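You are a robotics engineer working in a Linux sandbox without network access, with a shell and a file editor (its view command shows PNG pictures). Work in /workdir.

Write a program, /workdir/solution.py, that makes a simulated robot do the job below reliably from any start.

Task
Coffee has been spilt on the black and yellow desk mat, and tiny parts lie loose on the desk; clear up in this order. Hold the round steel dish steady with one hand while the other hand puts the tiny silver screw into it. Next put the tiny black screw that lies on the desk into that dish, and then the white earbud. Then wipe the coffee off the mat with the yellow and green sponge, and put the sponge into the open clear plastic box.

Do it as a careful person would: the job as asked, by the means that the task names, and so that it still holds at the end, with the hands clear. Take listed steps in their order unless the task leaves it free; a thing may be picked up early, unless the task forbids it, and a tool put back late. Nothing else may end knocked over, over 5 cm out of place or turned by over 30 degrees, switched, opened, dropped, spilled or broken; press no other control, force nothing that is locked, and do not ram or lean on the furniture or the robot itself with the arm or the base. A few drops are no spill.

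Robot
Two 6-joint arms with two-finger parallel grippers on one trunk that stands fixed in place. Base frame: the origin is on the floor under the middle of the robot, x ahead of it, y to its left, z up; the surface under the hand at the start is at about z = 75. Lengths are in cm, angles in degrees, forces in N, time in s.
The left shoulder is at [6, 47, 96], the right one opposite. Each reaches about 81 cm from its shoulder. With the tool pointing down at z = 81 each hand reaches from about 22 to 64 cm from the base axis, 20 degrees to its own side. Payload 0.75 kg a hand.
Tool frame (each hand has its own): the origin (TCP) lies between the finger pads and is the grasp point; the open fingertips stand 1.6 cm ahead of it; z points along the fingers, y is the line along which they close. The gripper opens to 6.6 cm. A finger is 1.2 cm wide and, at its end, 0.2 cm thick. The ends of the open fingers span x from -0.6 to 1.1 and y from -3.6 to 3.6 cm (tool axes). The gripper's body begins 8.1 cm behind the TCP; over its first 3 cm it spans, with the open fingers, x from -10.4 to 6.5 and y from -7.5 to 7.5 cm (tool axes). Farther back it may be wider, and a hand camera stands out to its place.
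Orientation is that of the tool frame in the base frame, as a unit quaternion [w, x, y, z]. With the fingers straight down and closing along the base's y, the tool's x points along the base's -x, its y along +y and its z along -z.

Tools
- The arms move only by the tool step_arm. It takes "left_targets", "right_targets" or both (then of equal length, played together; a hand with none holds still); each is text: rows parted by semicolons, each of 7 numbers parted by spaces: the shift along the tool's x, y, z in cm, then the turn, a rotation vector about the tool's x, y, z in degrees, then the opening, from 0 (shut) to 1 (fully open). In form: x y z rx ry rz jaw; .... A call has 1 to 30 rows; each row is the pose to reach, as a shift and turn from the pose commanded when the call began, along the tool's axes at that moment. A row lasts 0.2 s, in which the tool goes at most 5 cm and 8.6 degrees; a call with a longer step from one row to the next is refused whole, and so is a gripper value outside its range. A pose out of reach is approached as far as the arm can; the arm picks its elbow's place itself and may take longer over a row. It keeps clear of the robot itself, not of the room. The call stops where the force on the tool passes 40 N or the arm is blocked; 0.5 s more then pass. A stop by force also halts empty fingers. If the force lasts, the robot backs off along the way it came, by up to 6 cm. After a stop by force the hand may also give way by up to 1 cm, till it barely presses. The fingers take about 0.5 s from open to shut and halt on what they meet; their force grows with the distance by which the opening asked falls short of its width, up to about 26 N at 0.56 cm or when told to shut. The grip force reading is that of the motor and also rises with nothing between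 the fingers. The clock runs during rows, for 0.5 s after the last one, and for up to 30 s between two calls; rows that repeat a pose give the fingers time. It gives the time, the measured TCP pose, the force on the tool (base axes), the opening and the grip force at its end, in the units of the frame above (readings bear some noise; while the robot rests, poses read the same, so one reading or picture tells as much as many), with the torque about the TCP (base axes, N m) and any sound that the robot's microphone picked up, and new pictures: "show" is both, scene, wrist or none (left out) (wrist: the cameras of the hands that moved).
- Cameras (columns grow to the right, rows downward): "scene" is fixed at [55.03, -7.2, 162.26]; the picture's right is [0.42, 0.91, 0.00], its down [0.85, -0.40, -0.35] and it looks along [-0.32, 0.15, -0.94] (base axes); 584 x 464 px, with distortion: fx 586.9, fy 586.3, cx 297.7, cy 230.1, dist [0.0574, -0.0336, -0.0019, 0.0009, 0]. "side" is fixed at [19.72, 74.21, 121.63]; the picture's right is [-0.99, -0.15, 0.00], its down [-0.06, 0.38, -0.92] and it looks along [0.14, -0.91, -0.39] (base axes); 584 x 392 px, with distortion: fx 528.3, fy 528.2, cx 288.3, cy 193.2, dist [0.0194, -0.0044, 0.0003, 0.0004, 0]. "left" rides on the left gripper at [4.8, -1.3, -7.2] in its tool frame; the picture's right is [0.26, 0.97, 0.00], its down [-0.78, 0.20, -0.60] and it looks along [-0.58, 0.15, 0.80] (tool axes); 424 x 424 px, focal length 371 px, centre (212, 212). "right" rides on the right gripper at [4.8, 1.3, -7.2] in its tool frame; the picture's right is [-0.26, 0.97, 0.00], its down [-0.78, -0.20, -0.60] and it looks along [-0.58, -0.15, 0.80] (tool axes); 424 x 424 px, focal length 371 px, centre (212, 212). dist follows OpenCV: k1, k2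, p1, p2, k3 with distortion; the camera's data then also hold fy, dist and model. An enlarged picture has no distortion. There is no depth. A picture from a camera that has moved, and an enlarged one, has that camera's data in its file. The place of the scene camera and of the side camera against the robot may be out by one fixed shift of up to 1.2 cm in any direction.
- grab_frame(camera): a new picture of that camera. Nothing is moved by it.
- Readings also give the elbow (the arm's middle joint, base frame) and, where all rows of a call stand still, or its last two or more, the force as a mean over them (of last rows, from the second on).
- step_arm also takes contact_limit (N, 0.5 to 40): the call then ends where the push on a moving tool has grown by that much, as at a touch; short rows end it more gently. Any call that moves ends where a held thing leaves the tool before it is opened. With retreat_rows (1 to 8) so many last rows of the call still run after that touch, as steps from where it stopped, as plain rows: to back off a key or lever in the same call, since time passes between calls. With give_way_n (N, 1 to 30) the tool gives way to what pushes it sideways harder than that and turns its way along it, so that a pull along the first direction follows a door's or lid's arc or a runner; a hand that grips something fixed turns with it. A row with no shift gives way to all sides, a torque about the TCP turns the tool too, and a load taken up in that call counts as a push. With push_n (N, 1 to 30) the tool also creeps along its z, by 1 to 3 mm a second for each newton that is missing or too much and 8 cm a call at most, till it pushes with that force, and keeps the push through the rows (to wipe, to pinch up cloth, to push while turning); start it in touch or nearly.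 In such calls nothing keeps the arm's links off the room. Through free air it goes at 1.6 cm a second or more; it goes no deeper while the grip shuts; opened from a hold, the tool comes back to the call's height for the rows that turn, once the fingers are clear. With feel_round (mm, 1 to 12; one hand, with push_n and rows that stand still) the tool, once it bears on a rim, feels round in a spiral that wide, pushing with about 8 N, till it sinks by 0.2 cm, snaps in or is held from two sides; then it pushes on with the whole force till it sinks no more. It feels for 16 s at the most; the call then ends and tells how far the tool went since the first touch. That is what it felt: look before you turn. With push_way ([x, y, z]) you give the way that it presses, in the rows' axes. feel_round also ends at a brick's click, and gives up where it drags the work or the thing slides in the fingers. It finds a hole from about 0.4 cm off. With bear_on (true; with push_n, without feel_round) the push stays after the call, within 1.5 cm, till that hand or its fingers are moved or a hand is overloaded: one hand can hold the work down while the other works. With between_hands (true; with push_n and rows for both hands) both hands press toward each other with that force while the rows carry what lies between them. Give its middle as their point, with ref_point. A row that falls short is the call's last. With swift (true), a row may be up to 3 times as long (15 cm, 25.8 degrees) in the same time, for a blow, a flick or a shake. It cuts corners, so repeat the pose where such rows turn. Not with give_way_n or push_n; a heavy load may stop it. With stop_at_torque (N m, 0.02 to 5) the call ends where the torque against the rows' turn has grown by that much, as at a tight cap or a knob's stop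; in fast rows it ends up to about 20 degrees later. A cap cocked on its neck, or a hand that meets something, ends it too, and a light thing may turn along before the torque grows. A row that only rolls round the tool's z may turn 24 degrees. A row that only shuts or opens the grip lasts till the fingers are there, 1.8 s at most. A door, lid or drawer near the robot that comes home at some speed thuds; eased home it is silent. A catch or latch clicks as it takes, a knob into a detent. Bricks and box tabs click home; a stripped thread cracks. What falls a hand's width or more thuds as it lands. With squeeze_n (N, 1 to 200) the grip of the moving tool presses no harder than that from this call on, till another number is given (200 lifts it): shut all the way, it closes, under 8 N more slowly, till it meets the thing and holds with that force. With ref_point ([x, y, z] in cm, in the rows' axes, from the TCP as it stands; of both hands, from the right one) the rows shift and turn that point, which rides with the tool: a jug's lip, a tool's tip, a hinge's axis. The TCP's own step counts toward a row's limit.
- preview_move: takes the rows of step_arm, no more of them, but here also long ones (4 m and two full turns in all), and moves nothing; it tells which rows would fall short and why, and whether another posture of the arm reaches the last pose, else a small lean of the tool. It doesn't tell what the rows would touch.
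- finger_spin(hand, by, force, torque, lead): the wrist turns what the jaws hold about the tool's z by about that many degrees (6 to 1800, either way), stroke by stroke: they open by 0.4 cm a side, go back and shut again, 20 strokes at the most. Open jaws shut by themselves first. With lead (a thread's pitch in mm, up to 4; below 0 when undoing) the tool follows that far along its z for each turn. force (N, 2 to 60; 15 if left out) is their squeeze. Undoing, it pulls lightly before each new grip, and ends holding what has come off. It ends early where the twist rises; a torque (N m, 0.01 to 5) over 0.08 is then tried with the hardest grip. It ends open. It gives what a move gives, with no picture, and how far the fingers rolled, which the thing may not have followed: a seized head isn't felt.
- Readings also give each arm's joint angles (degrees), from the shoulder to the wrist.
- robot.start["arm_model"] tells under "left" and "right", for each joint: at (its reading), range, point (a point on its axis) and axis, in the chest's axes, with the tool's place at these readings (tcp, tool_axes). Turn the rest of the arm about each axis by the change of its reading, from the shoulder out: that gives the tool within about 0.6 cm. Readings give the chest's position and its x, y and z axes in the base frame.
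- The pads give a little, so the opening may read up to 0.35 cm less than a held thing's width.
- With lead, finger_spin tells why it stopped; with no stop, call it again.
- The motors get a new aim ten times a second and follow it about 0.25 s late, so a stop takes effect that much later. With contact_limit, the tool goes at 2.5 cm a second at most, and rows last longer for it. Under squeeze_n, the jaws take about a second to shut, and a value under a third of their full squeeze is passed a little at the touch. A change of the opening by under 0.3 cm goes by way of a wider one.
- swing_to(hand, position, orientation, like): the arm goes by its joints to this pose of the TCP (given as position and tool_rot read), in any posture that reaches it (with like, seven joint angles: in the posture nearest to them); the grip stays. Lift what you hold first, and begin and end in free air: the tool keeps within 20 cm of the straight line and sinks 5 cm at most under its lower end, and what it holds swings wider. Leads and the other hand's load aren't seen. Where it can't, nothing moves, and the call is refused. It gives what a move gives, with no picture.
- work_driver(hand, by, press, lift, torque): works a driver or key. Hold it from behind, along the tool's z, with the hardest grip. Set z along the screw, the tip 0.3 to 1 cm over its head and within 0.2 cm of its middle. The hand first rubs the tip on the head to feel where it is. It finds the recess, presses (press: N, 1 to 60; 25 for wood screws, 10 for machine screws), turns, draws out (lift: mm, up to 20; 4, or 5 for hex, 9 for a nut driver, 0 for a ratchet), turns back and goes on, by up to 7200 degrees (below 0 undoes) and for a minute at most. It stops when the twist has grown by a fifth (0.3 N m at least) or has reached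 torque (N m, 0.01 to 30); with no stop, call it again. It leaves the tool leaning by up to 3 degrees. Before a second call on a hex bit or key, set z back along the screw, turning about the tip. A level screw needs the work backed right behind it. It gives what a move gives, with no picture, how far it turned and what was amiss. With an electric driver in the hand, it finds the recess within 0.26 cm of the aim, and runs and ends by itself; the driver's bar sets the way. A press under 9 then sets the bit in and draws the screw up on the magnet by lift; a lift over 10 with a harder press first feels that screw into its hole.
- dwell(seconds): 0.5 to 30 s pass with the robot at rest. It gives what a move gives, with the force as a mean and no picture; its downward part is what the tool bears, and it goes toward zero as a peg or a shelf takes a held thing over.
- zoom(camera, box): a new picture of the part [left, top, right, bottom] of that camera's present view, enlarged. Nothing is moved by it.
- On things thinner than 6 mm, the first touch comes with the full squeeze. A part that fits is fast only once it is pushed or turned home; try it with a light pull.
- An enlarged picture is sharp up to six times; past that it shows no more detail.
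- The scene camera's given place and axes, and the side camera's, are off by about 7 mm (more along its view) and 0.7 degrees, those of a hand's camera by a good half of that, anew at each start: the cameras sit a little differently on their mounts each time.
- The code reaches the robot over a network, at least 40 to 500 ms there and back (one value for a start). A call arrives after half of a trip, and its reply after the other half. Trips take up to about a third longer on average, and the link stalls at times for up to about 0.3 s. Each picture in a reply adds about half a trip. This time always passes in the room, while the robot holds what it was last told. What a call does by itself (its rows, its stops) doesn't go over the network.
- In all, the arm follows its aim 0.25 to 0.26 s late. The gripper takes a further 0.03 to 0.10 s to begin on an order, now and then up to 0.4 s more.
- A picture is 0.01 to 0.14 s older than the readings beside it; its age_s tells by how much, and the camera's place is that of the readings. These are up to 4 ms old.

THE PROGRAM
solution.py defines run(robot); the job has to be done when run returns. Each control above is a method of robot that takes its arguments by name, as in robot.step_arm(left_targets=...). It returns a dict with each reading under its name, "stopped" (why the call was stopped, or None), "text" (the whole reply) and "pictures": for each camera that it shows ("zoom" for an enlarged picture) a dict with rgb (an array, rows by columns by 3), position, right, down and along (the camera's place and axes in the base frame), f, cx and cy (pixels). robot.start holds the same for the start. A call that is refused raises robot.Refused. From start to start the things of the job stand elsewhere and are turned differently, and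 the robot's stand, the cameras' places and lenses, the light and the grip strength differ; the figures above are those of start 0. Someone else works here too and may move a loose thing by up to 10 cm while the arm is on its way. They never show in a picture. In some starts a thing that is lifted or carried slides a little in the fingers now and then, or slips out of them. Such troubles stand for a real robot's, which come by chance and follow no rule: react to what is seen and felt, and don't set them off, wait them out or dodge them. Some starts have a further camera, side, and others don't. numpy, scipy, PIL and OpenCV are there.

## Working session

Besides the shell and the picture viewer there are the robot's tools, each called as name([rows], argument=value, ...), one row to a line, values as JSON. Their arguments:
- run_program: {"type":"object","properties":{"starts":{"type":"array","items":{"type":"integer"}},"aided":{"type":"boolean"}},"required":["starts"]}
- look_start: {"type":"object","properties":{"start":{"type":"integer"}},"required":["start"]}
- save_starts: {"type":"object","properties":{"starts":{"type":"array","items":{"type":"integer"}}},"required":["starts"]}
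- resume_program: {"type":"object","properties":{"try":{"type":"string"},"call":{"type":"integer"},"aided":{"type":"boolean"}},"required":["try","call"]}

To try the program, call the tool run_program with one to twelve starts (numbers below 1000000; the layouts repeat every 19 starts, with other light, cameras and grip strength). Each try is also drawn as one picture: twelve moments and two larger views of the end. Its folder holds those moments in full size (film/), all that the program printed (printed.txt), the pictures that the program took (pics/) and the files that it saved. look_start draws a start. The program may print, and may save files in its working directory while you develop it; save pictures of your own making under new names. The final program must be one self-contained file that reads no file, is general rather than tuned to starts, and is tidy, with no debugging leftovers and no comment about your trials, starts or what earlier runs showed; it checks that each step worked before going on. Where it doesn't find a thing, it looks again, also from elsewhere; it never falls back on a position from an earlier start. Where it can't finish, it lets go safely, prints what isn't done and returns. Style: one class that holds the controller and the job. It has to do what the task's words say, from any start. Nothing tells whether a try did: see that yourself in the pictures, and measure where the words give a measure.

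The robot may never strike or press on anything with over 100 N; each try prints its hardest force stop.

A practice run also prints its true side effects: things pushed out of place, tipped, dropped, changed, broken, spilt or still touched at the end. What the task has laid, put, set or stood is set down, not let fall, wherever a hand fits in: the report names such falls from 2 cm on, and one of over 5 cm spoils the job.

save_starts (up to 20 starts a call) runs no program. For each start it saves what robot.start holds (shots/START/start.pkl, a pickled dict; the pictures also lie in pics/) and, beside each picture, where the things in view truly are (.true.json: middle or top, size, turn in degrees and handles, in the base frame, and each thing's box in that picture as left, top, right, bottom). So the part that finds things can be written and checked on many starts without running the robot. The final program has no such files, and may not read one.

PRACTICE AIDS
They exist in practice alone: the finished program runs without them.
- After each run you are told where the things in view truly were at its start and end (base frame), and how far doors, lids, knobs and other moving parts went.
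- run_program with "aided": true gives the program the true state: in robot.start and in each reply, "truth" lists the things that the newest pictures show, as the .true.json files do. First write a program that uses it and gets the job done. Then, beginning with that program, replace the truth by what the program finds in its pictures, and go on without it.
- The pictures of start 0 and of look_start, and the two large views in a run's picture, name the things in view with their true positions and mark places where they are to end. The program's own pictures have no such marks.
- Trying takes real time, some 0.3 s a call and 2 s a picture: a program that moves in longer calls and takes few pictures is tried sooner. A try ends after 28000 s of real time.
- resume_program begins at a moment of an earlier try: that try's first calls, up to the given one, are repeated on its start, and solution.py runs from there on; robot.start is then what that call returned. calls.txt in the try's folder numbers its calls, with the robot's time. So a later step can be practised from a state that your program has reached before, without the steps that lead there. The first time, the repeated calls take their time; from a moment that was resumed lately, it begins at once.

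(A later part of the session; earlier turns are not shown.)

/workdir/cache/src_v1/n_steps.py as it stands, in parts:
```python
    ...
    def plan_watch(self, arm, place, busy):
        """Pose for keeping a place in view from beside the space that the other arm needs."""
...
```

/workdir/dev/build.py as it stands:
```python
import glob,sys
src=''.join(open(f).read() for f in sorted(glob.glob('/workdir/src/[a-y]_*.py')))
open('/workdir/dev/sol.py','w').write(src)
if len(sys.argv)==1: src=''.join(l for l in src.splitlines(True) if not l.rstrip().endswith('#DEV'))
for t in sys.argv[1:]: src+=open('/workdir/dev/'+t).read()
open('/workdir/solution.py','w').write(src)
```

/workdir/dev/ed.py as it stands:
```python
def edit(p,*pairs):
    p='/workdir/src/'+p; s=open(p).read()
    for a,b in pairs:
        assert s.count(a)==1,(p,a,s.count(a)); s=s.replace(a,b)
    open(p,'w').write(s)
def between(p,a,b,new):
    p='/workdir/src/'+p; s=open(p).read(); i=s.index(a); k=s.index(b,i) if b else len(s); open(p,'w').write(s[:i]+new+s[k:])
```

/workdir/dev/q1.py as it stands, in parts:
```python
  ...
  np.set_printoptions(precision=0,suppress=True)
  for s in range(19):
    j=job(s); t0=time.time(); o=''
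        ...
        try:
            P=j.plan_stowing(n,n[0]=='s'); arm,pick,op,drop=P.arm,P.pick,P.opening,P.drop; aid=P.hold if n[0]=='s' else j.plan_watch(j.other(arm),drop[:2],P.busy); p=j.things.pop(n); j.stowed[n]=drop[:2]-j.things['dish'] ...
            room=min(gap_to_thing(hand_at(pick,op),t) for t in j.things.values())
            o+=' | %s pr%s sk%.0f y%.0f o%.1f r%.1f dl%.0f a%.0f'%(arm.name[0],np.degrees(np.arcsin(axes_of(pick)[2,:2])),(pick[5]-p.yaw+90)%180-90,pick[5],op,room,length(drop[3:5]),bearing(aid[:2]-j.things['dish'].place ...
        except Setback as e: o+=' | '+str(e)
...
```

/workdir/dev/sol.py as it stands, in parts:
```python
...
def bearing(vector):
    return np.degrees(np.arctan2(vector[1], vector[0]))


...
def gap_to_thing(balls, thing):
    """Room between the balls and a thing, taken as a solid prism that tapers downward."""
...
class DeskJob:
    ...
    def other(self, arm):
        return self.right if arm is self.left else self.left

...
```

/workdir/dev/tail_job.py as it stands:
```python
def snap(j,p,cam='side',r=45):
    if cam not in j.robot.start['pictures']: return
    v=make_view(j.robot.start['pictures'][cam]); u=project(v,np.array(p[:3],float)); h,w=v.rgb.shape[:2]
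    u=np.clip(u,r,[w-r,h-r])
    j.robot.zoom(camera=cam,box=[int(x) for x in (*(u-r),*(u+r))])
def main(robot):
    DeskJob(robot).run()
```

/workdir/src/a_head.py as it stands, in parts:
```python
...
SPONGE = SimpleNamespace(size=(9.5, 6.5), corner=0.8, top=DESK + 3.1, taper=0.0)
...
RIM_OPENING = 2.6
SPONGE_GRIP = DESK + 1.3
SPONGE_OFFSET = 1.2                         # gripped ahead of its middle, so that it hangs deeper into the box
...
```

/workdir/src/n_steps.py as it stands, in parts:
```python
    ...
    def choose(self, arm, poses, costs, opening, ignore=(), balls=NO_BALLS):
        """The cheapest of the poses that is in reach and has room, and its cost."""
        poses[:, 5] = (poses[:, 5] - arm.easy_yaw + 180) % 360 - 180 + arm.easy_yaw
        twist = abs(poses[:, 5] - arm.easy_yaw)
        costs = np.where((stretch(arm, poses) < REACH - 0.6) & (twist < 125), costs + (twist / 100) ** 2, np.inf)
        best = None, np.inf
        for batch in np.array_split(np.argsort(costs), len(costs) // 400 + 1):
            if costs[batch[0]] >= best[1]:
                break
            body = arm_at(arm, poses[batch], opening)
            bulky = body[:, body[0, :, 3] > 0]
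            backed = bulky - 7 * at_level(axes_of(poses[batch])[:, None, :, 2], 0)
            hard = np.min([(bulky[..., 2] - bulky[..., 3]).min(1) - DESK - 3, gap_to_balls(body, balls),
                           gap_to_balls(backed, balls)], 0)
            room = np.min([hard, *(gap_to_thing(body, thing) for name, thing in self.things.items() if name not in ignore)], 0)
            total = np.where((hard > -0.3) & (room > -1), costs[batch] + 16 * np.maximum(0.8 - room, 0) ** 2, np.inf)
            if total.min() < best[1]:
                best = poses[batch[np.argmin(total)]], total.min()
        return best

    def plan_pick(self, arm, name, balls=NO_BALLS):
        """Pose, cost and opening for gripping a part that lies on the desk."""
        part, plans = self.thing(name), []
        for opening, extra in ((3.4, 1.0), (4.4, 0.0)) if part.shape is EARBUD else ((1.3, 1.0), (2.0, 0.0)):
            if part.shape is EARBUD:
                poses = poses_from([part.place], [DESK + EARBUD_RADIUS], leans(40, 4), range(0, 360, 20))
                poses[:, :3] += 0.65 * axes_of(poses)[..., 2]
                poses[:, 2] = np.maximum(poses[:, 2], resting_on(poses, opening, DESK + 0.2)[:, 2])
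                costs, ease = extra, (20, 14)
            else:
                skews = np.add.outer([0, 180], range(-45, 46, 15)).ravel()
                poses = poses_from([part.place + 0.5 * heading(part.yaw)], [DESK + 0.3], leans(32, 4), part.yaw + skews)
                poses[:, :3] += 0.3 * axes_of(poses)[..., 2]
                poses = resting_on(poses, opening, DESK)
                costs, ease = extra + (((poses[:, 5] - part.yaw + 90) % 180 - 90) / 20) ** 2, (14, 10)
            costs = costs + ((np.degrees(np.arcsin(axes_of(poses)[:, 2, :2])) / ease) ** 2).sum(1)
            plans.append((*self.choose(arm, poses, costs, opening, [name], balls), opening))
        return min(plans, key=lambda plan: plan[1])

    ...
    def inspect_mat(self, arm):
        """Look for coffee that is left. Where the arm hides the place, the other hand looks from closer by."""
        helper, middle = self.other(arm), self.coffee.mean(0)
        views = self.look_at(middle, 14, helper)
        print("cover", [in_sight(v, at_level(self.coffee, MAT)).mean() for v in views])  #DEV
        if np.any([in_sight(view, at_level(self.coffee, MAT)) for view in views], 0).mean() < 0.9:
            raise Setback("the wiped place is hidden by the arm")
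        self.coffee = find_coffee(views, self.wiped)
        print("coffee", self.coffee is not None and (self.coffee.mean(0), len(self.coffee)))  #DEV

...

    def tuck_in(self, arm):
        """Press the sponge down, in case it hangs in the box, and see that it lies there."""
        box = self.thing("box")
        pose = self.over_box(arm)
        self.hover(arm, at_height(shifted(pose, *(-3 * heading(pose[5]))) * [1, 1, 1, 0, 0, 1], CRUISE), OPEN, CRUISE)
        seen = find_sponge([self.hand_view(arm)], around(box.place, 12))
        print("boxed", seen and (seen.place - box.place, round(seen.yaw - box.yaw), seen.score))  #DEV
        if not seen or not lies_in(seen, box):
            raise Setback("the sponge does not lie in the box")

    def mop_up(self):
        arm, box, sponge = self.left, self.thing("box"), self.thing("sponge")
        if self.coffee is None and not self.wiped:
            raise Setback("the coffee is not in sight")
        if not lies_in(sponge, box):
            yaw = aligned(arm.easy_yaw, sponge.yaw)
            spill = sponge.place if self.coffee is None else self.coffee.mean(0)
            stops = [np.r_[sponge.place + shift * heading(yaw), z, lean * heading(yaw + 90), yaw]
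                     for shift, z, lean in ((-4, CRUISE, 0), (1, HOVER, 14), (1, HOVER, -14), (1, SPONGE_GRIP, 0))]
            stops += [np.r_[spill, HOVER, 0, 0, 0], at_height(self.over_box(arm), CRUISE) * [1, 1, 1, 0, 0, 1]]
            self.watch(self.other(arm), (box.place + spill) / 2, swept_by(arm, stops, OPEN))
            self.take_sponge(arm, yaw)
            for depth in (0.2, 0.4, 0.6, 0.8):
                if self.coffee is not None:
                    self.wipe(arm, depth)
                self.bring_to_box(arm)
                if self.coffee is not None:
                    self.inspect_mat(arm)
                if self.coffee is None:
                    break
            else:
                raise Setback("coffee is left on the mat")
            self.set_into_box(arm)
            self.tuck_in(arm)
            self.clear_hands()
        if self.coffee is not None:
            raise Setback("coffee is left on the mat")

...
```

```bash
cd /workdir/dev; python3 - <<'E'
s=open('q1.py').read()
s=s.replace("aid=P.hold if n[0]=='s' else j.plan_watch(j.other(arm),drop[:2],P.busy); ","").replace("j.stowed","j.spots").replace("dl%.0f a%.0f'","dl%.0f c%.0f'").replace("bearing(aid[:2]-j.things['dish'].place)","P.cost")
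open('q1.py','w').write(s)
from ed import *
edit('n_steps.py',('range(-45, 46, 15)','range(-30, 31, 10)'))
E
python3 build.py tail_log.py tail_job.py; python3 q1.py | sed 's/\. / /g; s/\.\]/]/g; s/  */ /g'
```

```text
0 | l pr[-9 -6] sk0 y-10 o2.0 r0.8 dl29 c3 | r pr[ 6 20] sk20 y-5 o2.0 r0.7 dl0 c6 | r pr[-3 3] sk68 y40 o4.4 r1.1 dl0 c0 5s
1 | l pr[-9 0] sk0 y-65 o2.0 r1.7 dl40 c3 | l pr[0 0] sk0 y-78 o2.0 r2.1 dl41 c4 | r pr[0 0] sk85 y40 o4.4 r4.0 dl0 c0 3s
2 | l pr[0 0] sk0 y-114 o2.0 r1.4 dl29 c2 | l pr[-12 2] sk20 y-102 o2.0 r0.9 dl7 c3 | r pr[0 0] sk24 y60 o4.4 r1.6 dl0 c0 4s
3 | l pr[0 0] sk-10 y-40 o2.0 r0.7 dl29 c2 | l pr[-9 2] sk0 y-38 o2.0 r0.7 dl0 c1 | r pr[0 0] sk-21 y40 o4.4 r2.3 dl0 c0 3s
4 | l pr[-11 -6] sk0 y11 o2.0 r0.6 dl28 c4 | r pr[-9 -3] sk0 y43 o2.0 r2.4 dl0 c1 | r pr[0 0] sk-19 y40 o4.4 r8.2 dl0 c0 5s
5 | l pr[0 0] sk0 y31 o2.0 r1.5 dl35 c3 | l pr[-8 -2] sk-10 y14 o2.0 r0.7 dl29 c3 | r pr[0 0] sk18 y40 o4.4 r3.9 dl7 c1 3s
6 | l pr[0 0] sk0 y-133 o2.0 r2.0 dl29 c3 | r pr[-11 -0] sk0 y46 o2.0 r2.3 dl0 c1 | r pr[0 0] sk-45 y60 o4.4 r1.8 dl0 c0 3s
7 | l pr[ 3 -3] sk0 y-45 o2.0 r0.8 dl30 c3 | r pr[-5 -3] sk0 y81 o2.0 r3.4 dl0 c1 | r pr[0 0] sk11 y40 o4.4 r6.6 dl0 c0 2s
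8 | l pr[-3 -3] sk0 y-51 o2.0 r2.9 dl29 c2 | l pr[-14 -9] sk20 y-11 o2.0 r0.5 dl7 c5 | r pr[0 0] sk-77 y40 o4.4 r2.9 dl0 c0 4s
9 | l pr[-7 6] sk0 y-106 o2.0 r0.8 dl28 c3 | l pr[0 0] sk-20 y-103 o2.0 r0.7 dl7 c2 | r pr[0 0] sk-45 y40 o4.4 r2.6 dl0 c0 3s
10 | l pr[11 20] sk-30 y-60 o1.3 r0.0 dl30 c20 | l pr[-16 1] sk0 y-5 o2.0 r1.0 dl7 c2 | r pr[0 0] sk-41 y40 o4.4 r2.7 dl0 c0 6s
11 | l pr[ 4 -1] sk0 y-98 o2.0 r0.8 dl31 c2 | l pr[ 0 -12] sk10 y0 o1.3 r0.5 dl7 c5 | r pr[0 0] sk-66 y40 o4.4 r3.1 dl0 c0 3s
12 | l pr[-3 -3] sk0 y-40 o2.0 r0.8 dl29 c2 | l pr[0 0] sk0 y-11 o2.0 r1.7 dl7 c1 | r pr[0 0] sk-20 y40 o4.4 r4.9 dl10 c1 3s
13 | l pr[0 0] sk0 y-121 o2.0 r1.0 dl29 c3 | l pr[0 0] sk0 y-4 o2.0 r2.1 dl7 c1 | r pr[0 0] sk-25 y40 o4.4 r9.9 dl0 c0 3s
14 | l pr[-4 1] sk0 y-18 o2.0 r1.9 dl35 c2 | l pr[0 0] sk0 y-9 o2.0 r1.9 dl20 c1 | r pr[0 0] sk-66 y40 o4.4 r3.6 dl0 c0 6s
15 | l pr[24 -9] sk10 y-163 o1.3 r0.3 dl29 c13 | l pr[-18 -11] sk-20 y-36 o2.0 r0.7 dl7 c5 | r pr[0 0] sk68 y40 o4.4 r12.4 dl10 c1 4s
16 | l pr[0 0] sk0 y-83 o2.0 r4.0 dl29 c2 | l pr[-3 2] sk0 y-33 o2.0 r0.8 dl7 c1 | r pr[0 0] sk37 y40 o4.4 r4.6 dl0 c0 3s
17 | l pr[-30 2] sk10 y-27 o2.0 r0.8 dl35 c7 | r pr[-9 -7] sk10 y86 o2.0 r1.0 dl0 c2 | r pr[0 0] sk-52 y40 o4.4 r12.9 dl0 c0 5s
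18 | l pr[3 9] sk0 y-43 o2.0 r0.7 dl29 c2 | l pr[-7 -5] sk-20 y8 o2.0 r0.9 dl7 c2 | r pr[0 0] sk81 y40 o4.4 r4.2 dl0 c0 4s
```

```bash
cd /workdir/dev; python3 - <<'E'
from ed import *
edit('n_steps.py',('''            room = np.min([hard, *(gap_to_thing(body, thing) for name, thing in self.things.items() if name not in ignore)], 0)
''','''            room = np.min([hard, *(gap_to_thing(body, thing) + SPONGE_GIVE * (thing.shape is SPONGE)
                                   for name, thing in self.things.items() if name not in ignore)], 0)
'''),
('''        """Look for coffee that is left. Where the arm hides the place, the other hand looks from closer by."""
''','''        """Look for coffee that is left."""
'''),
('''    def tuck_in(self, arm):
        """Press the sponge down, in case it hangs in the box, and see that it lies there."""
''','''    def inspect_box(self, arm):
'''),('self.tuck_in(arm)','self.inspect_box(arm)'))
edit('a_head.py',('SPONGE_GRIP =','SPONGE_GIVE = 1.0                           # how far a finger may press into it in passing\nSPONGE_GRIP ='))
E
python3 build.py tail_log.py tail_job.py; sed -i 's/for s in range(19):/for s in eval(sys.argv[1]):/' q1.py; python3 q1.py 3,8,9,10,15,16 | sed 's/\. / /g; s/\.\]/]/g; s/  */ /g'
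```

```text
3 | l pr[-5 -1] sk0 y-30 o2.0 r0.2 dl35 c2 | l pr[-9 2] sk0 y-38 o2.0 r0.7 dl0 c1 | r pr[0 0] sk-21 y40 o4.4 r2.3 dl0 c0 4s
8 | l pr[-3 -3] sk0 y-51 o2.0 r2.9 dl29 c2 | l pr[-14 -9] sk20 y-11 o2.0 r0.5 dl7 c5 | r pr[0 0] sk-77 y40 o4.4 r2.9 dl0 c0 5s
9 | l pr[-7 6] sk0 y-106 o2.0 r0.8 dl28 c3 | l pr[0 0] sk-20 y-103 o2.0 r0.7 dl7 c2 | r pr[0 0] sk-45 y40 o4.4 r2.6 dl0 c0 3s
10 | l pr[7 4] sk-30 y-60 o2.0 r-0.5 dl30 c6 | l pr[-16 1] sk0 y-5 o2.0 r1.0 dl7 c2 | r pr[0 0] sk-41 y40 o4.4 r2.7 dl0 c0 4s
15 | l pr[-8 3] sk0 y7 o1.3 r-0.3 dl29 c4 | l pr[ -1 -12] sk10 y-6 o1.3 r-0.1 dl7 c4 | r pr[0 0] sk68 y40 o4.4 r12.4 dl10 c1 3s
16 | l pr[0 0] sk0 y-83 o2.0 r4.0 dl29 c2 | l pr[-3 2] sk0 y-33 o2.0 r0.8 dl7 c1 | r pr[0 0] sk37 y40 o4.4 r4.6 dl0 c0 3s
```

run_program(starts=[145,105,124,110,103,104,106,117,108,109], aided=true)

```text
start 145: the program ran to its end; ended at 594 s after 230 calls; force stops 0; side effects: none; picture: runs/031_start145/film.png
truly, at the start (base frame, cm): steel parts dish middle [46.0, 1.0, 77.1], turned -90.0 degrees; case screw middle [35.8, 7.3, 75.3], turned -40.0 degrees; parts dish top [46.0, 1.0, 76.4], turned -90.0 degrees; case screw middle [35.7, 4.8, 75.3], turned -11.0 degrees; earbud middle [37.5, -11.4, 76.1], turned -120.0 degrees; sponge middle [43.4, 19.4, 76.6]; screw tub top [55.0, 16.0, 75.4], turned -90.0 degrees; video adapter cover middle [39.3, 47.9, 77.6], turned -37.0 degrees; parts box middle [55.0, 16.0, 78.0], turned -90.0 degrees
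truly, at the end (base frame, cm): steel parts dish middle [50.3, -7.9, 77.1], turned -90.0 degrees; case screw middle [50.9, -8.3, 76.6], turned -33.0 degrees; parts dish top [50.3, -7.9, 76.4], turned -90.0 degrees; case screw middle [50.5, -10.5, 76.7], turned 18.0 degrees; earbud middle [47.6, -8.0, 77.5], turned -123.0 degrees; sponge middle [54.9, 15.6, 77.0]; screw tub top [55.0, 16.0, 75.4], turned -90.0 degrees; opened home computer middle [50.3, 56.0, 78.9], turned -37.0 degrees; memory chip middle [62.9, -43.9, 75.3], turned -102.0 degrees; memory chip middle [63.4, -38.8, 75.3], turned -66.0 degrees; desk mat middle [54.9, 70.0, 75.1], turned -90.0 degrees
truly, parts that move: soldering station switch turns from 0 (shut) to 44 (open) degrees: -0 at the start, -0 to -0 on the way, -0 at the end; temperature dial turns from 0 (shut) to 270 (open) degrees: 0 at the start, 0 to 0 on the way, 0 at the end; right key slides from 0 (shut) to 4 (open) mm: -0 at the start, -0 to -0 on the way, -0 at the end; down key slides from 0 (shut) to 4 (open) mm: -0 at the start, -0 to -0 on the way, -0 at the end

start 105: the program ran to its end; ended at 389 s after 162 calls; force stops 0; side effects: none; picture: runs/031_start105/film.png
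truly, at the start (base frame, cm): steel parts dish middle [41.0, -4.0, 77.1], turned -90.0 degrees; case screw middle [35.2, 6.9, 75.3], turned -30.0 degrees; parts dish top [41.0, -4.0, 76.4], turned -90.0 degrees; case screw middle [42.9, 8.7, 75.3], turned 175.0 degrees; earbud middle [43.2, -19.1, 76.1], turned -99.0 degrees; sponge middle [36.2, 13.1, 76.6]; screw tub top [50.0, 11.0, 75.4], turned -90.0 degrees; parts box middle [50.0, 11.0, 78.0], turned -90.0 degrees; soldering iron middle [62.2, -7.8, 78.8], turned -90.0 degrees; iron stand middle [62.2, -8.3, 77.3], turned -90.0 degrees; circuit board middle [60.6, -23.2, 76.0], turned -86.0 degrees; soldering station switch middle [68.7, 4.6, 82.0], turned to -0.0 degrees (shut 0.0, open 44.0); circuit board middle [60.6, -32.2, 76.0], turned -114.0 degrees; opened home computer middle [45.3, 51.0, 78.9], turned -37.0 degrees
truly, at the end (base frame, cm): steel parts dish middle [41.2, -3.8, 77.1], turned -92.0 degrees; case screw middle [41.6, -4.6, 76.7], turned -43.0 degrees; parts dish top [41.2, -3.8, 76.4], turned -92.0 degrees; case screw middle [38.2, -1.7, 76.7], turned 142.0 degrees; earbud middle [39.1, -5.9, 77.5], turned -98.0 degrees; sponge middle [50.1, 10.2, 77.0]; screw tub top [50.0, 11.0, 75.4], turned -90.0 degrees; opened home computer middle [45.3, 51.0, 78.9], turned -37.0 degrees; desk mat middle [49.9, 65.0, 75.1], turned -90.0 degrees; memory chip middle [57.9, -48.9, 75.3], turned -102.0 degrees; memory chip middle [58.4, -43.8, 75.3], turned -66.0 degrees; solder wick middle [59.4, -38.6, 75.4], turned -115.0 degrees; memory chip middle [62.2, -46.2, 75.3], turned -128.0 degrees; circuit board middle [60.6, -32.2, 76.0], turned -114.0 degrees
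truly, parts that move: soldering station switch turns from 0 (shut) to 44 (open) degrees: -0 at the start, -0 to -0 on the way, -0 at the end; right key slides from 0 (shut) to 4 (open) mm: -0 at the start, -0 to -0 on the way, -0 at the end; temperature dial turns from 0 (shut) to 270 (open) degrees: 0 at the start, 0 to 0 on the way, 0 at the end; down key slides from 0 (shut) to 4 (open) mm: -0 at the start, -0 to -0 on the way, -0 at the end; left key slides from 0 (shut) to 4 (open) mm: -0 at the start, -0 to -0 on the way, -0 at the end; fume fan switch turns from 0 (shut) to 44 (open) degrees: -0 at the start, -0 to -0 on the way, -0 at the end

start 124: the program ran to its end; ended at 528 s after 221 calls; force stops 0; side effects: none; picture: runs/031_start124/film.png
truly, at the start (base frame, cm): steel parts dish middle [41.0, -4.0, 77.1], turned -90.0 degrees; case screw middle [35.2, 6.9, 75.3], turned -30.0 degrees; parts dish top [41.0, -4.0, 76.4], turned -90.0 degrees; case screw middle [42.9, 8.7, 75.3], turned 175.0 degrees; earbud middle [43.2, -19.1, 76.1], turned -99.0 degrees; sponge middle [36.2, 13.1, 76.6]; screw tub top [50.0, 11.0, 75.4], turned -90.0 degrees; parts box middle [50.0, 11.0, 78.0], turned -90.0 degrees; soldering iron middle [62.2, -7.8, 78.8], turned -90.0 degrees; circuit board middle [60.6, -23.2, 76.0], turned -86.0 degrees; iron stand middle [62.2, -8.2, 77.3], turned -90.0 degrees; video adapter cover middle [34.3, 42.9, 77.6], turned -37.0 degrees; circuit board middle [60.6, -32.2, 76.0], turned -114.0 degrees; soldering station switch middle [68.7, 4.6, 82.0], turned to -0.0 degrees (shut 0.0, open 44.0)
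truly, at the end (base frame, cm): steel parts dish middle [41.1, -4.0, 77.1], turned -91.0 degrees; case screw middle [41.5, -4.7, 76.7], turned -61.0 degrees; parts dish top [41.1, -4.0, 76.4], turned -91.0 degrees; case screw middle [38.4, -1.4, 76.7], turned 148.0 degrees; earbud middle [39.2, -5.7, 77.5], turned -98.0 degrees; sponge middle [50.0, 10.2, 77.0]; screw tub top [49.9, 11.0, 75.4], turned -90.0 degrees; video adapter cover middle [34.3, 42.9, 77.6], turned -37.0 degrees; opened home computer middle [45.3, 51.0, 78.9], turned -37.0 degrees; desk mat middle [49.9, 65.0, 75.1], turned -90.0 degrees; memory chip middle [57.9, -48.9, 75.3], turned -102.0 degrees; memory chip middle [58.4, -43.8, 75.3], turned -66.0 degrees; solder wick middle [59.5, -38.5, 75.4], turned -115.0 degrees; memory chip middle [62.2, -46.2, 75.3], turned -128.0 degrees; circuit board middle [60.6, -32.2, 76.0], turned -114.0 degrees
truly, parts that move: soldering station switch turns from 0 (shut) to 44 (open) degrees: -0 at the start, -0 to -0 on the way, -0 at the end; right key slides from 0 (shut) to 4 (open) mm: -0 at the start, -0 to -0 on the way, -0 at the end; down key slides from 0 (shut) to 4 (open) mm: -0 at the start, -0 to -0 on the way, -0 at the end; temperature dial turns from 0 (shut) to 270 (open) degrees: 0 at the start, 0 to 0 on the way, 0 at the end; left key slides from 0 (shut) to 4 (open) mm: -0 at the start, -0 to -0 on the way, -0 at the end; fume fan switch turns from 0 (shut) to 44 (open) degrees: -0 at the start, -0 to -0 on the way, -0 at the end

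start 110: the program ran to its end; ended at 426 s after 160 calls; force stops 0; side effects: none; picture: runs/031_start110/film.png
truly, at the start (base frame, cm): steel parts dish middle [46.0, 1.0, 77.1], turned -90.0 degrees; case screw middle [41.7, 11.7, 75.3], turned -173.0 degrees; parts dish top [46.0, 1.0, 76.4], turned -90.0 degrees; case screw middle [44.6, 11.1, 75.3], turned 164.0 degrees; earbud middle [45.6, -24.4, 76.1], turned -27.0 degrees; sponge middle [41.9, 18.4, 76.6]; screw tub top [55.0, 16.0, 75.4], turned -90.0 degrees; parts box middle [55.0, 16.0, 78.0], turned -90.0 degrees; video adapter cover middle [39.3, 47.9, 77.6], turned -37.0 degrees; circuit board middle [65.6, -18.2, 76.0], turned -86.0 degrees; soldering iron middle [67.2, -2.8, 78.8], turned -90.0 degrees; iron stand middle [67.2, -3.2, 77.3], turned -90.0 degrees; circuit board middle [65.6, -27.2, 76.0], turned -114.0 degrees; opened home computer middle [50.3, 56.0, 78.9], turned -37.0 degrees
truly, at the end (base frame, cm): steel parts dish middle [46.1, 1.0, 77.1], turned -91.0 degrees; case screw middle [45.9, 1.4, 76.7], turned 133.0 degrees; parts dish top [46.1, 1.0, 76.4], turned -91.0 degrees; case screw middle [45.6, 4.1, 76.7], turned 137.0 degrees; earbud middle [46.1, -1.4, 77.5], turned 2.0 degrees; sponge middle [55.0, 15.4, 77.0]; screw tub top [55.0, 16.0, 75.4], turned -90.0 degrees; video adapter cover middle [39.3, 47.9, 77.6], turned -37.0 degrees; opened home computer middle [50.3, 56.0, 78.9], turned -37.0 degrees; memory chip middle [62.9, -43.9, 75.3], turned -102.0 degrees; desk mat middle [54.9, 70.0, 75.1], turned -90.0 degrees
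truly, parts that move: soldering station switch turns from 0 (shut) to 44 (open) degrees: -0 at the start, -0 to -0 on the way, -0 at the end; temperature dial turns from 0 (shut) to 270 (open) degrees: 0 at the start, 0 to 0 on the way, 0 at the end; right key slides from 0 (shut) to 4 (open) mm: -0 at the start, -0 to -0 on the way, -0 at the end; end key slides from 0 (shut) to 4 (open) mm: -0 at the start, -0 to -0 on the way, -0 at the end; next key slides from 0 (shut) to 4 (open) mm: -0 at the start, -0 to -0 on the way, -0 at the end

start 103: the program ran to its end; ended at 1066 s after 492 calls; force stops 0; side effects: none; picture: runs/031_start103/film.png
truly, at the start (base frame, cm): steel parts dish middle [41.0, -4.0, 77.1], turned -90.0 degrees; case screw middle [31.4, 3.6, 75.3], turned -51.0 degrees; parts dish top [41.0, -4.0, 76.4], turned -90.0 degrees; case screw middle [43.3, 5.8, 75.3], turned -31.0 degrees; earbud middle [39.6, -19.0, 76.1], turned 117.0 degrees; sponge middle [35.0, 13.1, 76.6]; screw tub top [50.0, 11.0, 75.4], turned -90.0 degrees; parts box middle [50.0, 11.0, 78.0], turned -90.0 degrees; video adapter cover middle [34.3, 42.9, 77.6], turned -37.0 degrees; soldering iron middle [62.2, -7.8, 78.8], turned -90.0 degrees; circuit board middle [60.6, -23.2, 76.0], turned -86.0 degrees; iron stand middle [62.2, -8.3, 77.3], turned -90.0 degrees; opened home computer middle [45.3, 51.0, 78.9], turned -37.0 degrees; circuit board middle [60.6, -32.2, 76.0], turned -114.0 degrees; soldering station switch middle [68.7, 4.6, 82.0], turned to -0.0 degrees (shut 0.0, open 44.0)
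truly, at the end (base frame, cm): steel parts dish middle [41.1, -4.4, 77.1], turned -95.0 degrees; case screw middle [41.7, -4.8, 76.6], turned -45.0 degrees; parts dish top [41.1, -4.4, 76.4], turned -95.0 degrees; case screw middle [40.4, -0.5, 76.6], turned 111.0 degrees; earbud middle [39.2, -5.9, 77.5], turned 115.0 degrees; sponge middle [50.0, 11.0, 77.0]; screw tub top [50.0, 11.9, 75.4], turned -86.0 degrees; video adapter cover middle [34.3, 42.9, 77.6], turned -37.0 degrees; opened home computer middle [45.3, 51.0, 78.9], turned -37.0 degrees; desk mat middle [49.9, 65.0, 75.1], turned -90.0 degrees; memory chip middle [57.9, -48.9, 75.3], turned -102.0 degrees; memory chip middle [58.4, -43.8, 75.3], turned -66.0 degrees; solder wick middle [59.4, -38.6, 75.4], turned -115.0 degrees; memory chip middle [62.2, -46.2, 75.3], turned -128.0 degrees
truly, parts that move: soldering station switch turns from 0 (shut) to 44 (open) degrees: -0 at the start, -0 to -0 on the way, -0 at the end; right key slides from 0 (shut) to 4 (open) mm: -0 at the start, -0 to -0 on the way, -0 at the end; down key slides from 0 (shut) to 4 (open) mm: -0 at the start, -0 to -0 on the way, -0 at the end; temperature dial turns from 0 (shut) to 270 (open) degrees: 0 at the start, 0 to 0 on the way, 0 at the end; left key slides from 0 (shut) to 4 (open) mm: -0 at the start, -0 to -0 on the way, -0 at the end; end key slides from 0 (shut) to 4 (open) mm: -0 at the start, -0 to -0 on the way, -0 at the end

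start 104: the program ran to its end; ended at 493 s after 223 calls; force stops 0; side effects: none; picture: runs/031_start104/film.png
truly, at the start (base frame, cm): steel parts dish middle [41.0, -4.0, 77.1], turned -90.0 degrees; case screw middle [38.4, 6.8, 75.3], turned 74.0 degrees; parts dish top [41.0, -4.0, 76.4], turned -90.0 degrees; case screw middle [42.1, 5.8, 75.3], turned -83.0 degrees; earbud middle [51.5, -14.3, 76.1], turned 85.0 degrees; sponge middle [34.0, 15.2, 76.6]; screw tub top [49.5, 12.2, 75.4], turned 0.0 degrees; soldering iron middle [62.2, -7.8, 78.8], turned -90.0 degrees; parts box middle [49.5, 12.2, 78.0], turned 0.0 degrees; circuit board middle [60.6, -23.2, 76.0], turned -86.0 degrees; iron stand middle [62.2, -8.2, 77.3], turned -90.0 degrees; video adapter cover middle [34.3, 42.9, 77.6], turned -37.0 degrees; circuit board middle [60.6, -32.2, 76.0], turned -114.0 degrees; soldering station switch middle [68.7, 4.6, 82.0], turned to -0.0 degrees (shut 0.0, open 44.0); circuit board middle [68.4, -24.6, 76.0], turned -59.0 degrees
truly, at the end (base frame, cm): steel parts dish middle [41.6, -3.7, 77.1], turned -96.0 degrees; case screw middle [40.8, -3.5, 76.7], turned 74.0 degrees; parts dish top [41.6, -3.7, 76.4], turned -96.0 degrees; case screw middle [39.8, -2.3, 76.7], turned -84.0 degrees; earbud middle [39.8, -5.6, 77.5], turned 85.0 degrees; sponge middle [49.6, 12.4, 77.0]; screw tub top [49.5, 12.4, 75.4], turned -5.0 degrees; video adapter cover middle [34.3, 42.9, 77.6], turned -37.0 degrees; opened home computer middle [45.3, 51.0, 78.9], turned -37.0 degrees; desk mat middle [49.9, 65.0, 75.1], turned -90.0 degrees; memory chip middle [57.9, -48.9, 75.3], turned -102.0 degrees; memory chip middle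 [58.4, -43.8, 75.3], turned -66.0 degrees; solder wick middle [59.5, -38.5, 75.4], turned -115.0 degrees; memory chip middle [62.2, -46.2, 75.3], turned -128.0 degrees; circuit board middle [60.6, -32.2, 76.0], turned -114.0 degrees
truly, parts that move: soldering station switch turns from 0 (shut) to 44 (open) degrees: -0 at the start, -0 to -0 on the way, -0 at the end; right key slides from 0 (shut) to 4 (open) mm: -0 at the start, -0 to -0 on the way, -0 at the end; temperature dial turns from 0 (shut) to 270 (open) degrees: 0 at the start, 0 to 0 on the way, 0 at the end; down key slides from 0 (shut) to 4 (open) mm: -0 at the start, -0 to -0 on the way, -0 at the end; left key slides from 0 (shut) to 4 (open) mm: -0 at the start, -0 to -0 on the way, -0 at the end; fume fan switch turns from 0 (shut) to 44 (open) degrees: -0 at the start, -0 to -0 on the way, -0 at the end; fan rotor turns from 0 (shut) to 360 (open) degrees: 0 at the start, 0 to 0 on the way, 0 at the end; end key slides from 0 (shut) to 4 (open) mm: -0 at the start, -0 to -0 on the way, -0 at the end

start 106: the program ran to its end; ended at 381 s after 161 calls; force stops 0; side effects: none; picture: runs/031_start106/film.png
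truly, at the start (base frame, cm): steel parts dish middle [41.0, -4.0, 77.1], turned -90.0 degrees; case screw middle [37.3, 7.3, 75.3], turned -98.0 degrees; parts dish top [41.0, -4.0, 76.4], turned -90.0 degrees; case screw middle [40.5, 5.6, 75.3], turned -10.0 degrees; earbud middle [41.3, -19.5, 76.1], turned 106.0 degrees; sponge middle [36.5, 13.1, 76.6]; screw tub top [50.0, 11.0, 75.4], turned -90.0 degrees; parts box middle [50.0, 11.0, 78.0], turned -90.0 degrees; video adapter cover middle [34.3, 42.9, 77.6], turned -37.0 degrees; soldering iron middle [62.2, -7.8, 78.8], turned -90.0 degrees; circuit board middle [60.6, -23.2, 76.0], turned -86.0 degrees; iron stand middle [62.2, -8.3, 77.3], turned -90.0 degrees; opened home computer middle [45.3, 51.0, 78.9], turned -37.0 degrees; circuit board middle [60.6, -32.2, 76.0], turned -114.0 degrees
truly, at the end (base frame, cm): steel parts dish middle [40.8, -4.1, 77.1], turned -88.0 degrees; case screw middle [41.8, -4.2, 76.7], turned -29.0 degrees; parts dish top [40.8, -4.1, 76.4], turned -88.0 degrees; case screw middle [42.2, -1.6, 76.7], turned -41.0 degrees; earbud middle [39.2, -5.9, 77.5], turned 108.0 degrees; sponge middle [49.9, 10.3, 77.0]; screw tub top [50.0, 11.0, 75.4], turned -90.0 degrees; video adapter cover middle [34.3, 42.9, 77.6], turned -37.0 degrees; opened home computer middle [45.3, 51.0, 78.9], turned -37.0 degrees; desk mat middle [49.9, 65.0, 75.1], turned -90.0 degrees; memory chip middle [57.9, -48.9, 75.3], turned -102.0 degrees; memory chip middle [58.4, -43.8, 75.3], turned -66.0 degrees; solder wick middle [59.4, -38.6, 75.4], turned -115.0 degrees; memory chip middle [62.2, -46.2, 75.3], turned -128.0 degrees
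truly, parts that move: right key slides from 0 (shut) to 4 (open) mm: -0 at the start, -0 to -0 on the way, -0 at the end; soldering station switch turns from 0 (shut) to 44 (open) degrees: -0 at the start, -0 to -0 on the way, -0 at the end; down key slides from 0 (shut) to 4 (open) mm: -0 at the start, -0 to -0 on the way, -0 at the end; left key slides from 0 (shut) to 4 (open) mm: -0 at the start, -0 to -0 on the way, -0 at the end; temperature dial turns from 0 (shut) to 270 (open) degrees: 0 at the start, 0 to 0 on the way, 0 at the end; fan rotor turns from 0 (shut) to 360 (open) degrees: 0 at the start, 0 to 0 on the way, 0 at the end

start 117: the program ran to its end; ended at 402 s after 159 calls; force stops 0; side effects: none; picture: runs/031_start117/film.png
truly, at the start (base frame, cm): steel parts dish middle [41.0, 1.0, 77.1], turned -90.0 degrees; case screw middle [35.0, 10.5, 75.3], turned 150.0 degrees; parts dish top [41.0, 1.0, 76.4], turned -90.0 degrees; case screw middle [41.8, 12.3, 75.3], turned -38.0 degrees; earbud middle [37.8, -12.5, 76.1], turned 61.0 degrees; sponge middle [36.6, 18.9, 76.6]; screw tub top [50.0, 16.0, 75.4], turned -90.0 degrees; soldering iron middle [62.2, -2.8, 78.8], turned -90.0 degrees; parts box middle [50.0, 16.0, 78.0], turned -90.0 degrees; video adapter cover middle [34.3, 47.9, 77.6], turned -37.0 degrees; circuit board middle [60.6, -18.2, 76.0], turned -86.0 degrees; iron stand middle [62.2, -3.3, 77.3], turned -90.0 degrees; opened home computer middle [45.3, 56.0, 78.9], turned -37.0 degrees; circuit board middle [60.6, -27.2, 76.0], turned -114.0 degrees; soldering station switch middle [68.7, 9.6, 82.0], turned to -0.0 degrees (shut 0.0, open 44.0); circuit board middle [68.4, -19.6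, 76.0], turned -59.0 degrees
truly, at the end (base frame, cm): steel parts dish middle [41.1, 1.1, 77.1], turned -92.0 degrees; case screw middle [40.7, 1.0, 76.7], turned 156.0 degrees; parts dish top [41.1, 1.1, 76.4], turned -92.0 degrees; case screw middle [41.4, 3.4, 76.7], turned -31.0 degrees; earbud middle [39.3, -0.8, 77.5], turned 61.0 degrees; sponge middle [49.9, 15.3, 77.0]; screw tub top [50.0, 16.0, 75.4], turned -90.0 degrees; video adapter cover middle [34.3, 47.9, 77.6], turned -37.0 degrees; opened home computer middle [45.3, 56.0, 78.9], turned -37.0 degrees; memory chip middle [57.9, -43.9, 75.3], turned -102.0 degrees; desk mat middle [49.9, 70.0, 75.1], turned -90.0 degrees; memory chip middle [58.4, -38.8, 75.3], turned -66.0 degrees; memory chip middle [62.2, -41.2, 75.3], turned -128.0 degrees; solder wick middle [59.4, -33.6, 75.4], turned -115.0 degrees
truly, parts that move: soldering station switch turns from 0 (shut) to 44 (open) degrees: -0 at the start, -0 to -0 on the way, -0 at the end; temperature dial turns from 0 (shut) to 270 (open) degrees: 0 at the start, 0 to 0 on the way, 0 at the end; right key slides from 0 (shut) to 4 (open) mm: -0 at the start, -0 to -0 on the way, -0 at the end

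start 108: the program ran to its end; ended at 384 s after 165 calls; force stops 0; side effects: none; picture: runs/031_start108/film.png
truly, at the start (base frame, cm): steel parts dish middle [41.0, -4.0, 77.1], turned -90.0 degrees; case screw middle [39.7, 8.5, 75.3], turned 59.0 degrees; parts dish top [41.0, -4.0, 76.4], turned -90.0 degrees; case screw middle [32.3, 6.0, 75.3], turned -5.0 degrees; earbud middle [34.9, -26.7, 76.1], turned 64.0 degrees; sponge middle [38.9, 15.2, 76.6]; screw tub top [50.0, 11.0, 75.4], turned -90.0 degrees; parts box middle [50.0, 11.0, 78.0], turned -90.0 degrees; soldering iron middle [62.2, -7.8, 78.8], turned -90.0 degrees; iron stand middle [62.2, -8.3, 77.3], turned -90.0 degrees; circuit board middle [60.6, -23.2, 76.0], turned -86.0 degrees; soldering station switch middle [68.7, 4.6, 82.0], turned to -0.0 degrees (shut 0.0, open 44.0); circuit board middle [60.6, -32.2, 76.0], turned -114.0 degrees; temperature dial middle [68.8, 6.6, 78.1], turned to 0.0 degrees (shut 0.0, open 270.0)
truly, at the end (base frame, cm): steel parts dish middle [40.9, -4.1, 77.1], turned -89.0 degrees; case screw middle [41.2, -3.7, 76.7], turned 51.0 degrees; parts dish top [40.9, -4.1, 76.4], turned -89.0 degrees; case screw middle [39.9, -2.8, 76.7], turned -36.0 degrees; earbud middle [39.1, -5.9, 77.5], turned 64.0 degrees; sponge middle [50.0, 10.1, 77.0]; screw tub top [50.0, 11.0, 75.4], turned -90.0 degrees; video adapter cover middle [34.3, 42.9, 77.6], turned -37.0 degrees; opened home computer middle [45.3, 51.0, 78.9], turned -37.0 degrees; desk mat middle [49.9, 65.0, 75.1], turned -90.0 degrees; memory chip middle [57.9, -48.9, 75.3], turned -102.0 degrees; memory chip middle [58.4, -43.8, 75.3], turned -66.0 degrees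; solder wick middle [59.4, -38.6, 75.4], turned -115.0 degrees; memory chip middle [62.2, -46.2, 75.3], turned -128.0 degrees
truly, parts that move: soldering station switch turns from 0 (shut) to 44 (open) degrees: -0 at the start, -0 to -0 on the way, -0 at the end; temperature dial turns from 0 (shut) to 270 (open) degrees: 0 at the start, 0 to 0 on the way, 0 at the end; right key slides from 0 (shut) to 4 (open) mm: -0 at the start, -0 to -0 on the way, -0 at the end; down key slides from 0 (shut) to 4 (open) mm: -0 at the start, -0 to -0 on the way, -0 at the end; left key slides from 0 (shut) to 4 (open) mm: -0 at the start, -0 to -0 on the way, -0 at the end

start 109: the program ran to its end; ended at 384 s after 161 calls; force stops 0; side effects: none; picture: runs/031_start109/film.png
truly, at the start (base frame, cm): steel parts dish middle [40.8, -10.4, 77.1], turned 0.0 degrees; case screw middle [31.2, -5.4, 75.3], turned -18.0 degrees; parts dish top [40.8, -10.4, 76.4], turned 0.0 degrees; case screw middle [40.0, 7.1, 75.3], turned 171.0 degrees; earbud middle [47.0, -25.3, 76.1], turned -74.0 degrees; sponge middle [36.0, 13.6, 76.6]; screw tub top [50.0, 11.0, 75.4], turned -90.0 degrees; parts box middle [50.0, 11.0, 78.0], turned -90.0 degrees; video adapter cover middle [34.3, 42.9, 77.6], turned -37.0 degrees; opened home computer middle [45.3, 51.0, 78.9], turned -37.0 degrees
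truly, at the end (base frame, cm): steel parts dish middle [40.6, -10.6, 77.1], turned 3.0 degrees; case screw middle [41.6, -10.3, 76.7], turned -5.0 degrees; parts dish top [40.6, -10.6, 76.4], turned 3.0 degrees; case screw middle [38.4, -7.9, 76.7], turned 159.0 degrees; earbud middle [38.8, -12.3, 77.5], turned -66.0 degrees; sponge middle [50.0, 10.5, 77.0]; screw tub top [50.0, 11.0, 75.4], turned -90.0 degrees; video adapter cover middle [34.3, 42.9, 77.6], turned -37.0 degrees; opened home computer middle [45.3, 51.0, 78.9], turned -37.0 degrees; desk mat middle [49.9, 65.0, 75.1], turned -90.0 degrees; memory chip middle [57.9, -48.9, 75.3], turned -102.0 degrees; memory chip middle [58.4, -43.8, 75.3], turned -66.0 degrees; solder wick middle [59.4, -38.6, 75.4], turned -115.0 degrees; memory chip middle [62.2, -46.2, 75.3], turned -128.0 degrees
truly, parts that move: soldering station switch turns from 0 (shut) to 44 (open) degrees: -0 at the start, -0 to -0 on the way, -0 at the end; right key slides from 0 (shut) to 4 (open) mm: -0 at the start, -0 to -0 on the way, -0 at the end; down key slides from 0 (shut) to 4 (open) mm: -0 at the start, -0 to -0 on the way, -0 at the end; temperature dial turns from 0 (shut) to 270 (open) degrees: 0 at the start, 0 to 0 on the way, 0 at the end; left key slides from 0 (shut) to 4 (open) mm: -0 at the start, -0 to -0 on the way, -0 at the end
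```

```bash
cd /workdir/dev; ls /workdir; ls /workdir/runs 2>/dev/null | tail -12; cat o.sh; wc -l ../src/*.py
```

```text
cache
dev
pics
runs
shots
solution.py
src
start0
view
029_start118
030_start118
031_start103
031_start104
031_start105
031_start106
031_start108
031_start109
031_start110
031_start117
031_start124
031_start145
sed 's/array(//g; s/np.float[0-9]*(//g; s/\([0-9]\.[0-9][0-9]\)[0-9]*/\1/g; s/  */ /g; s/[()]//g' /workdir/runs/$1/out.txt
   52 ../src/a_head.py
  199 ../src/b_geometry.py
  172 ../src/c_views.py
  276 ../src/d_find.py
  259 ../src/m_job.py
  436 ../src/n_steps.py
 1394 total
```

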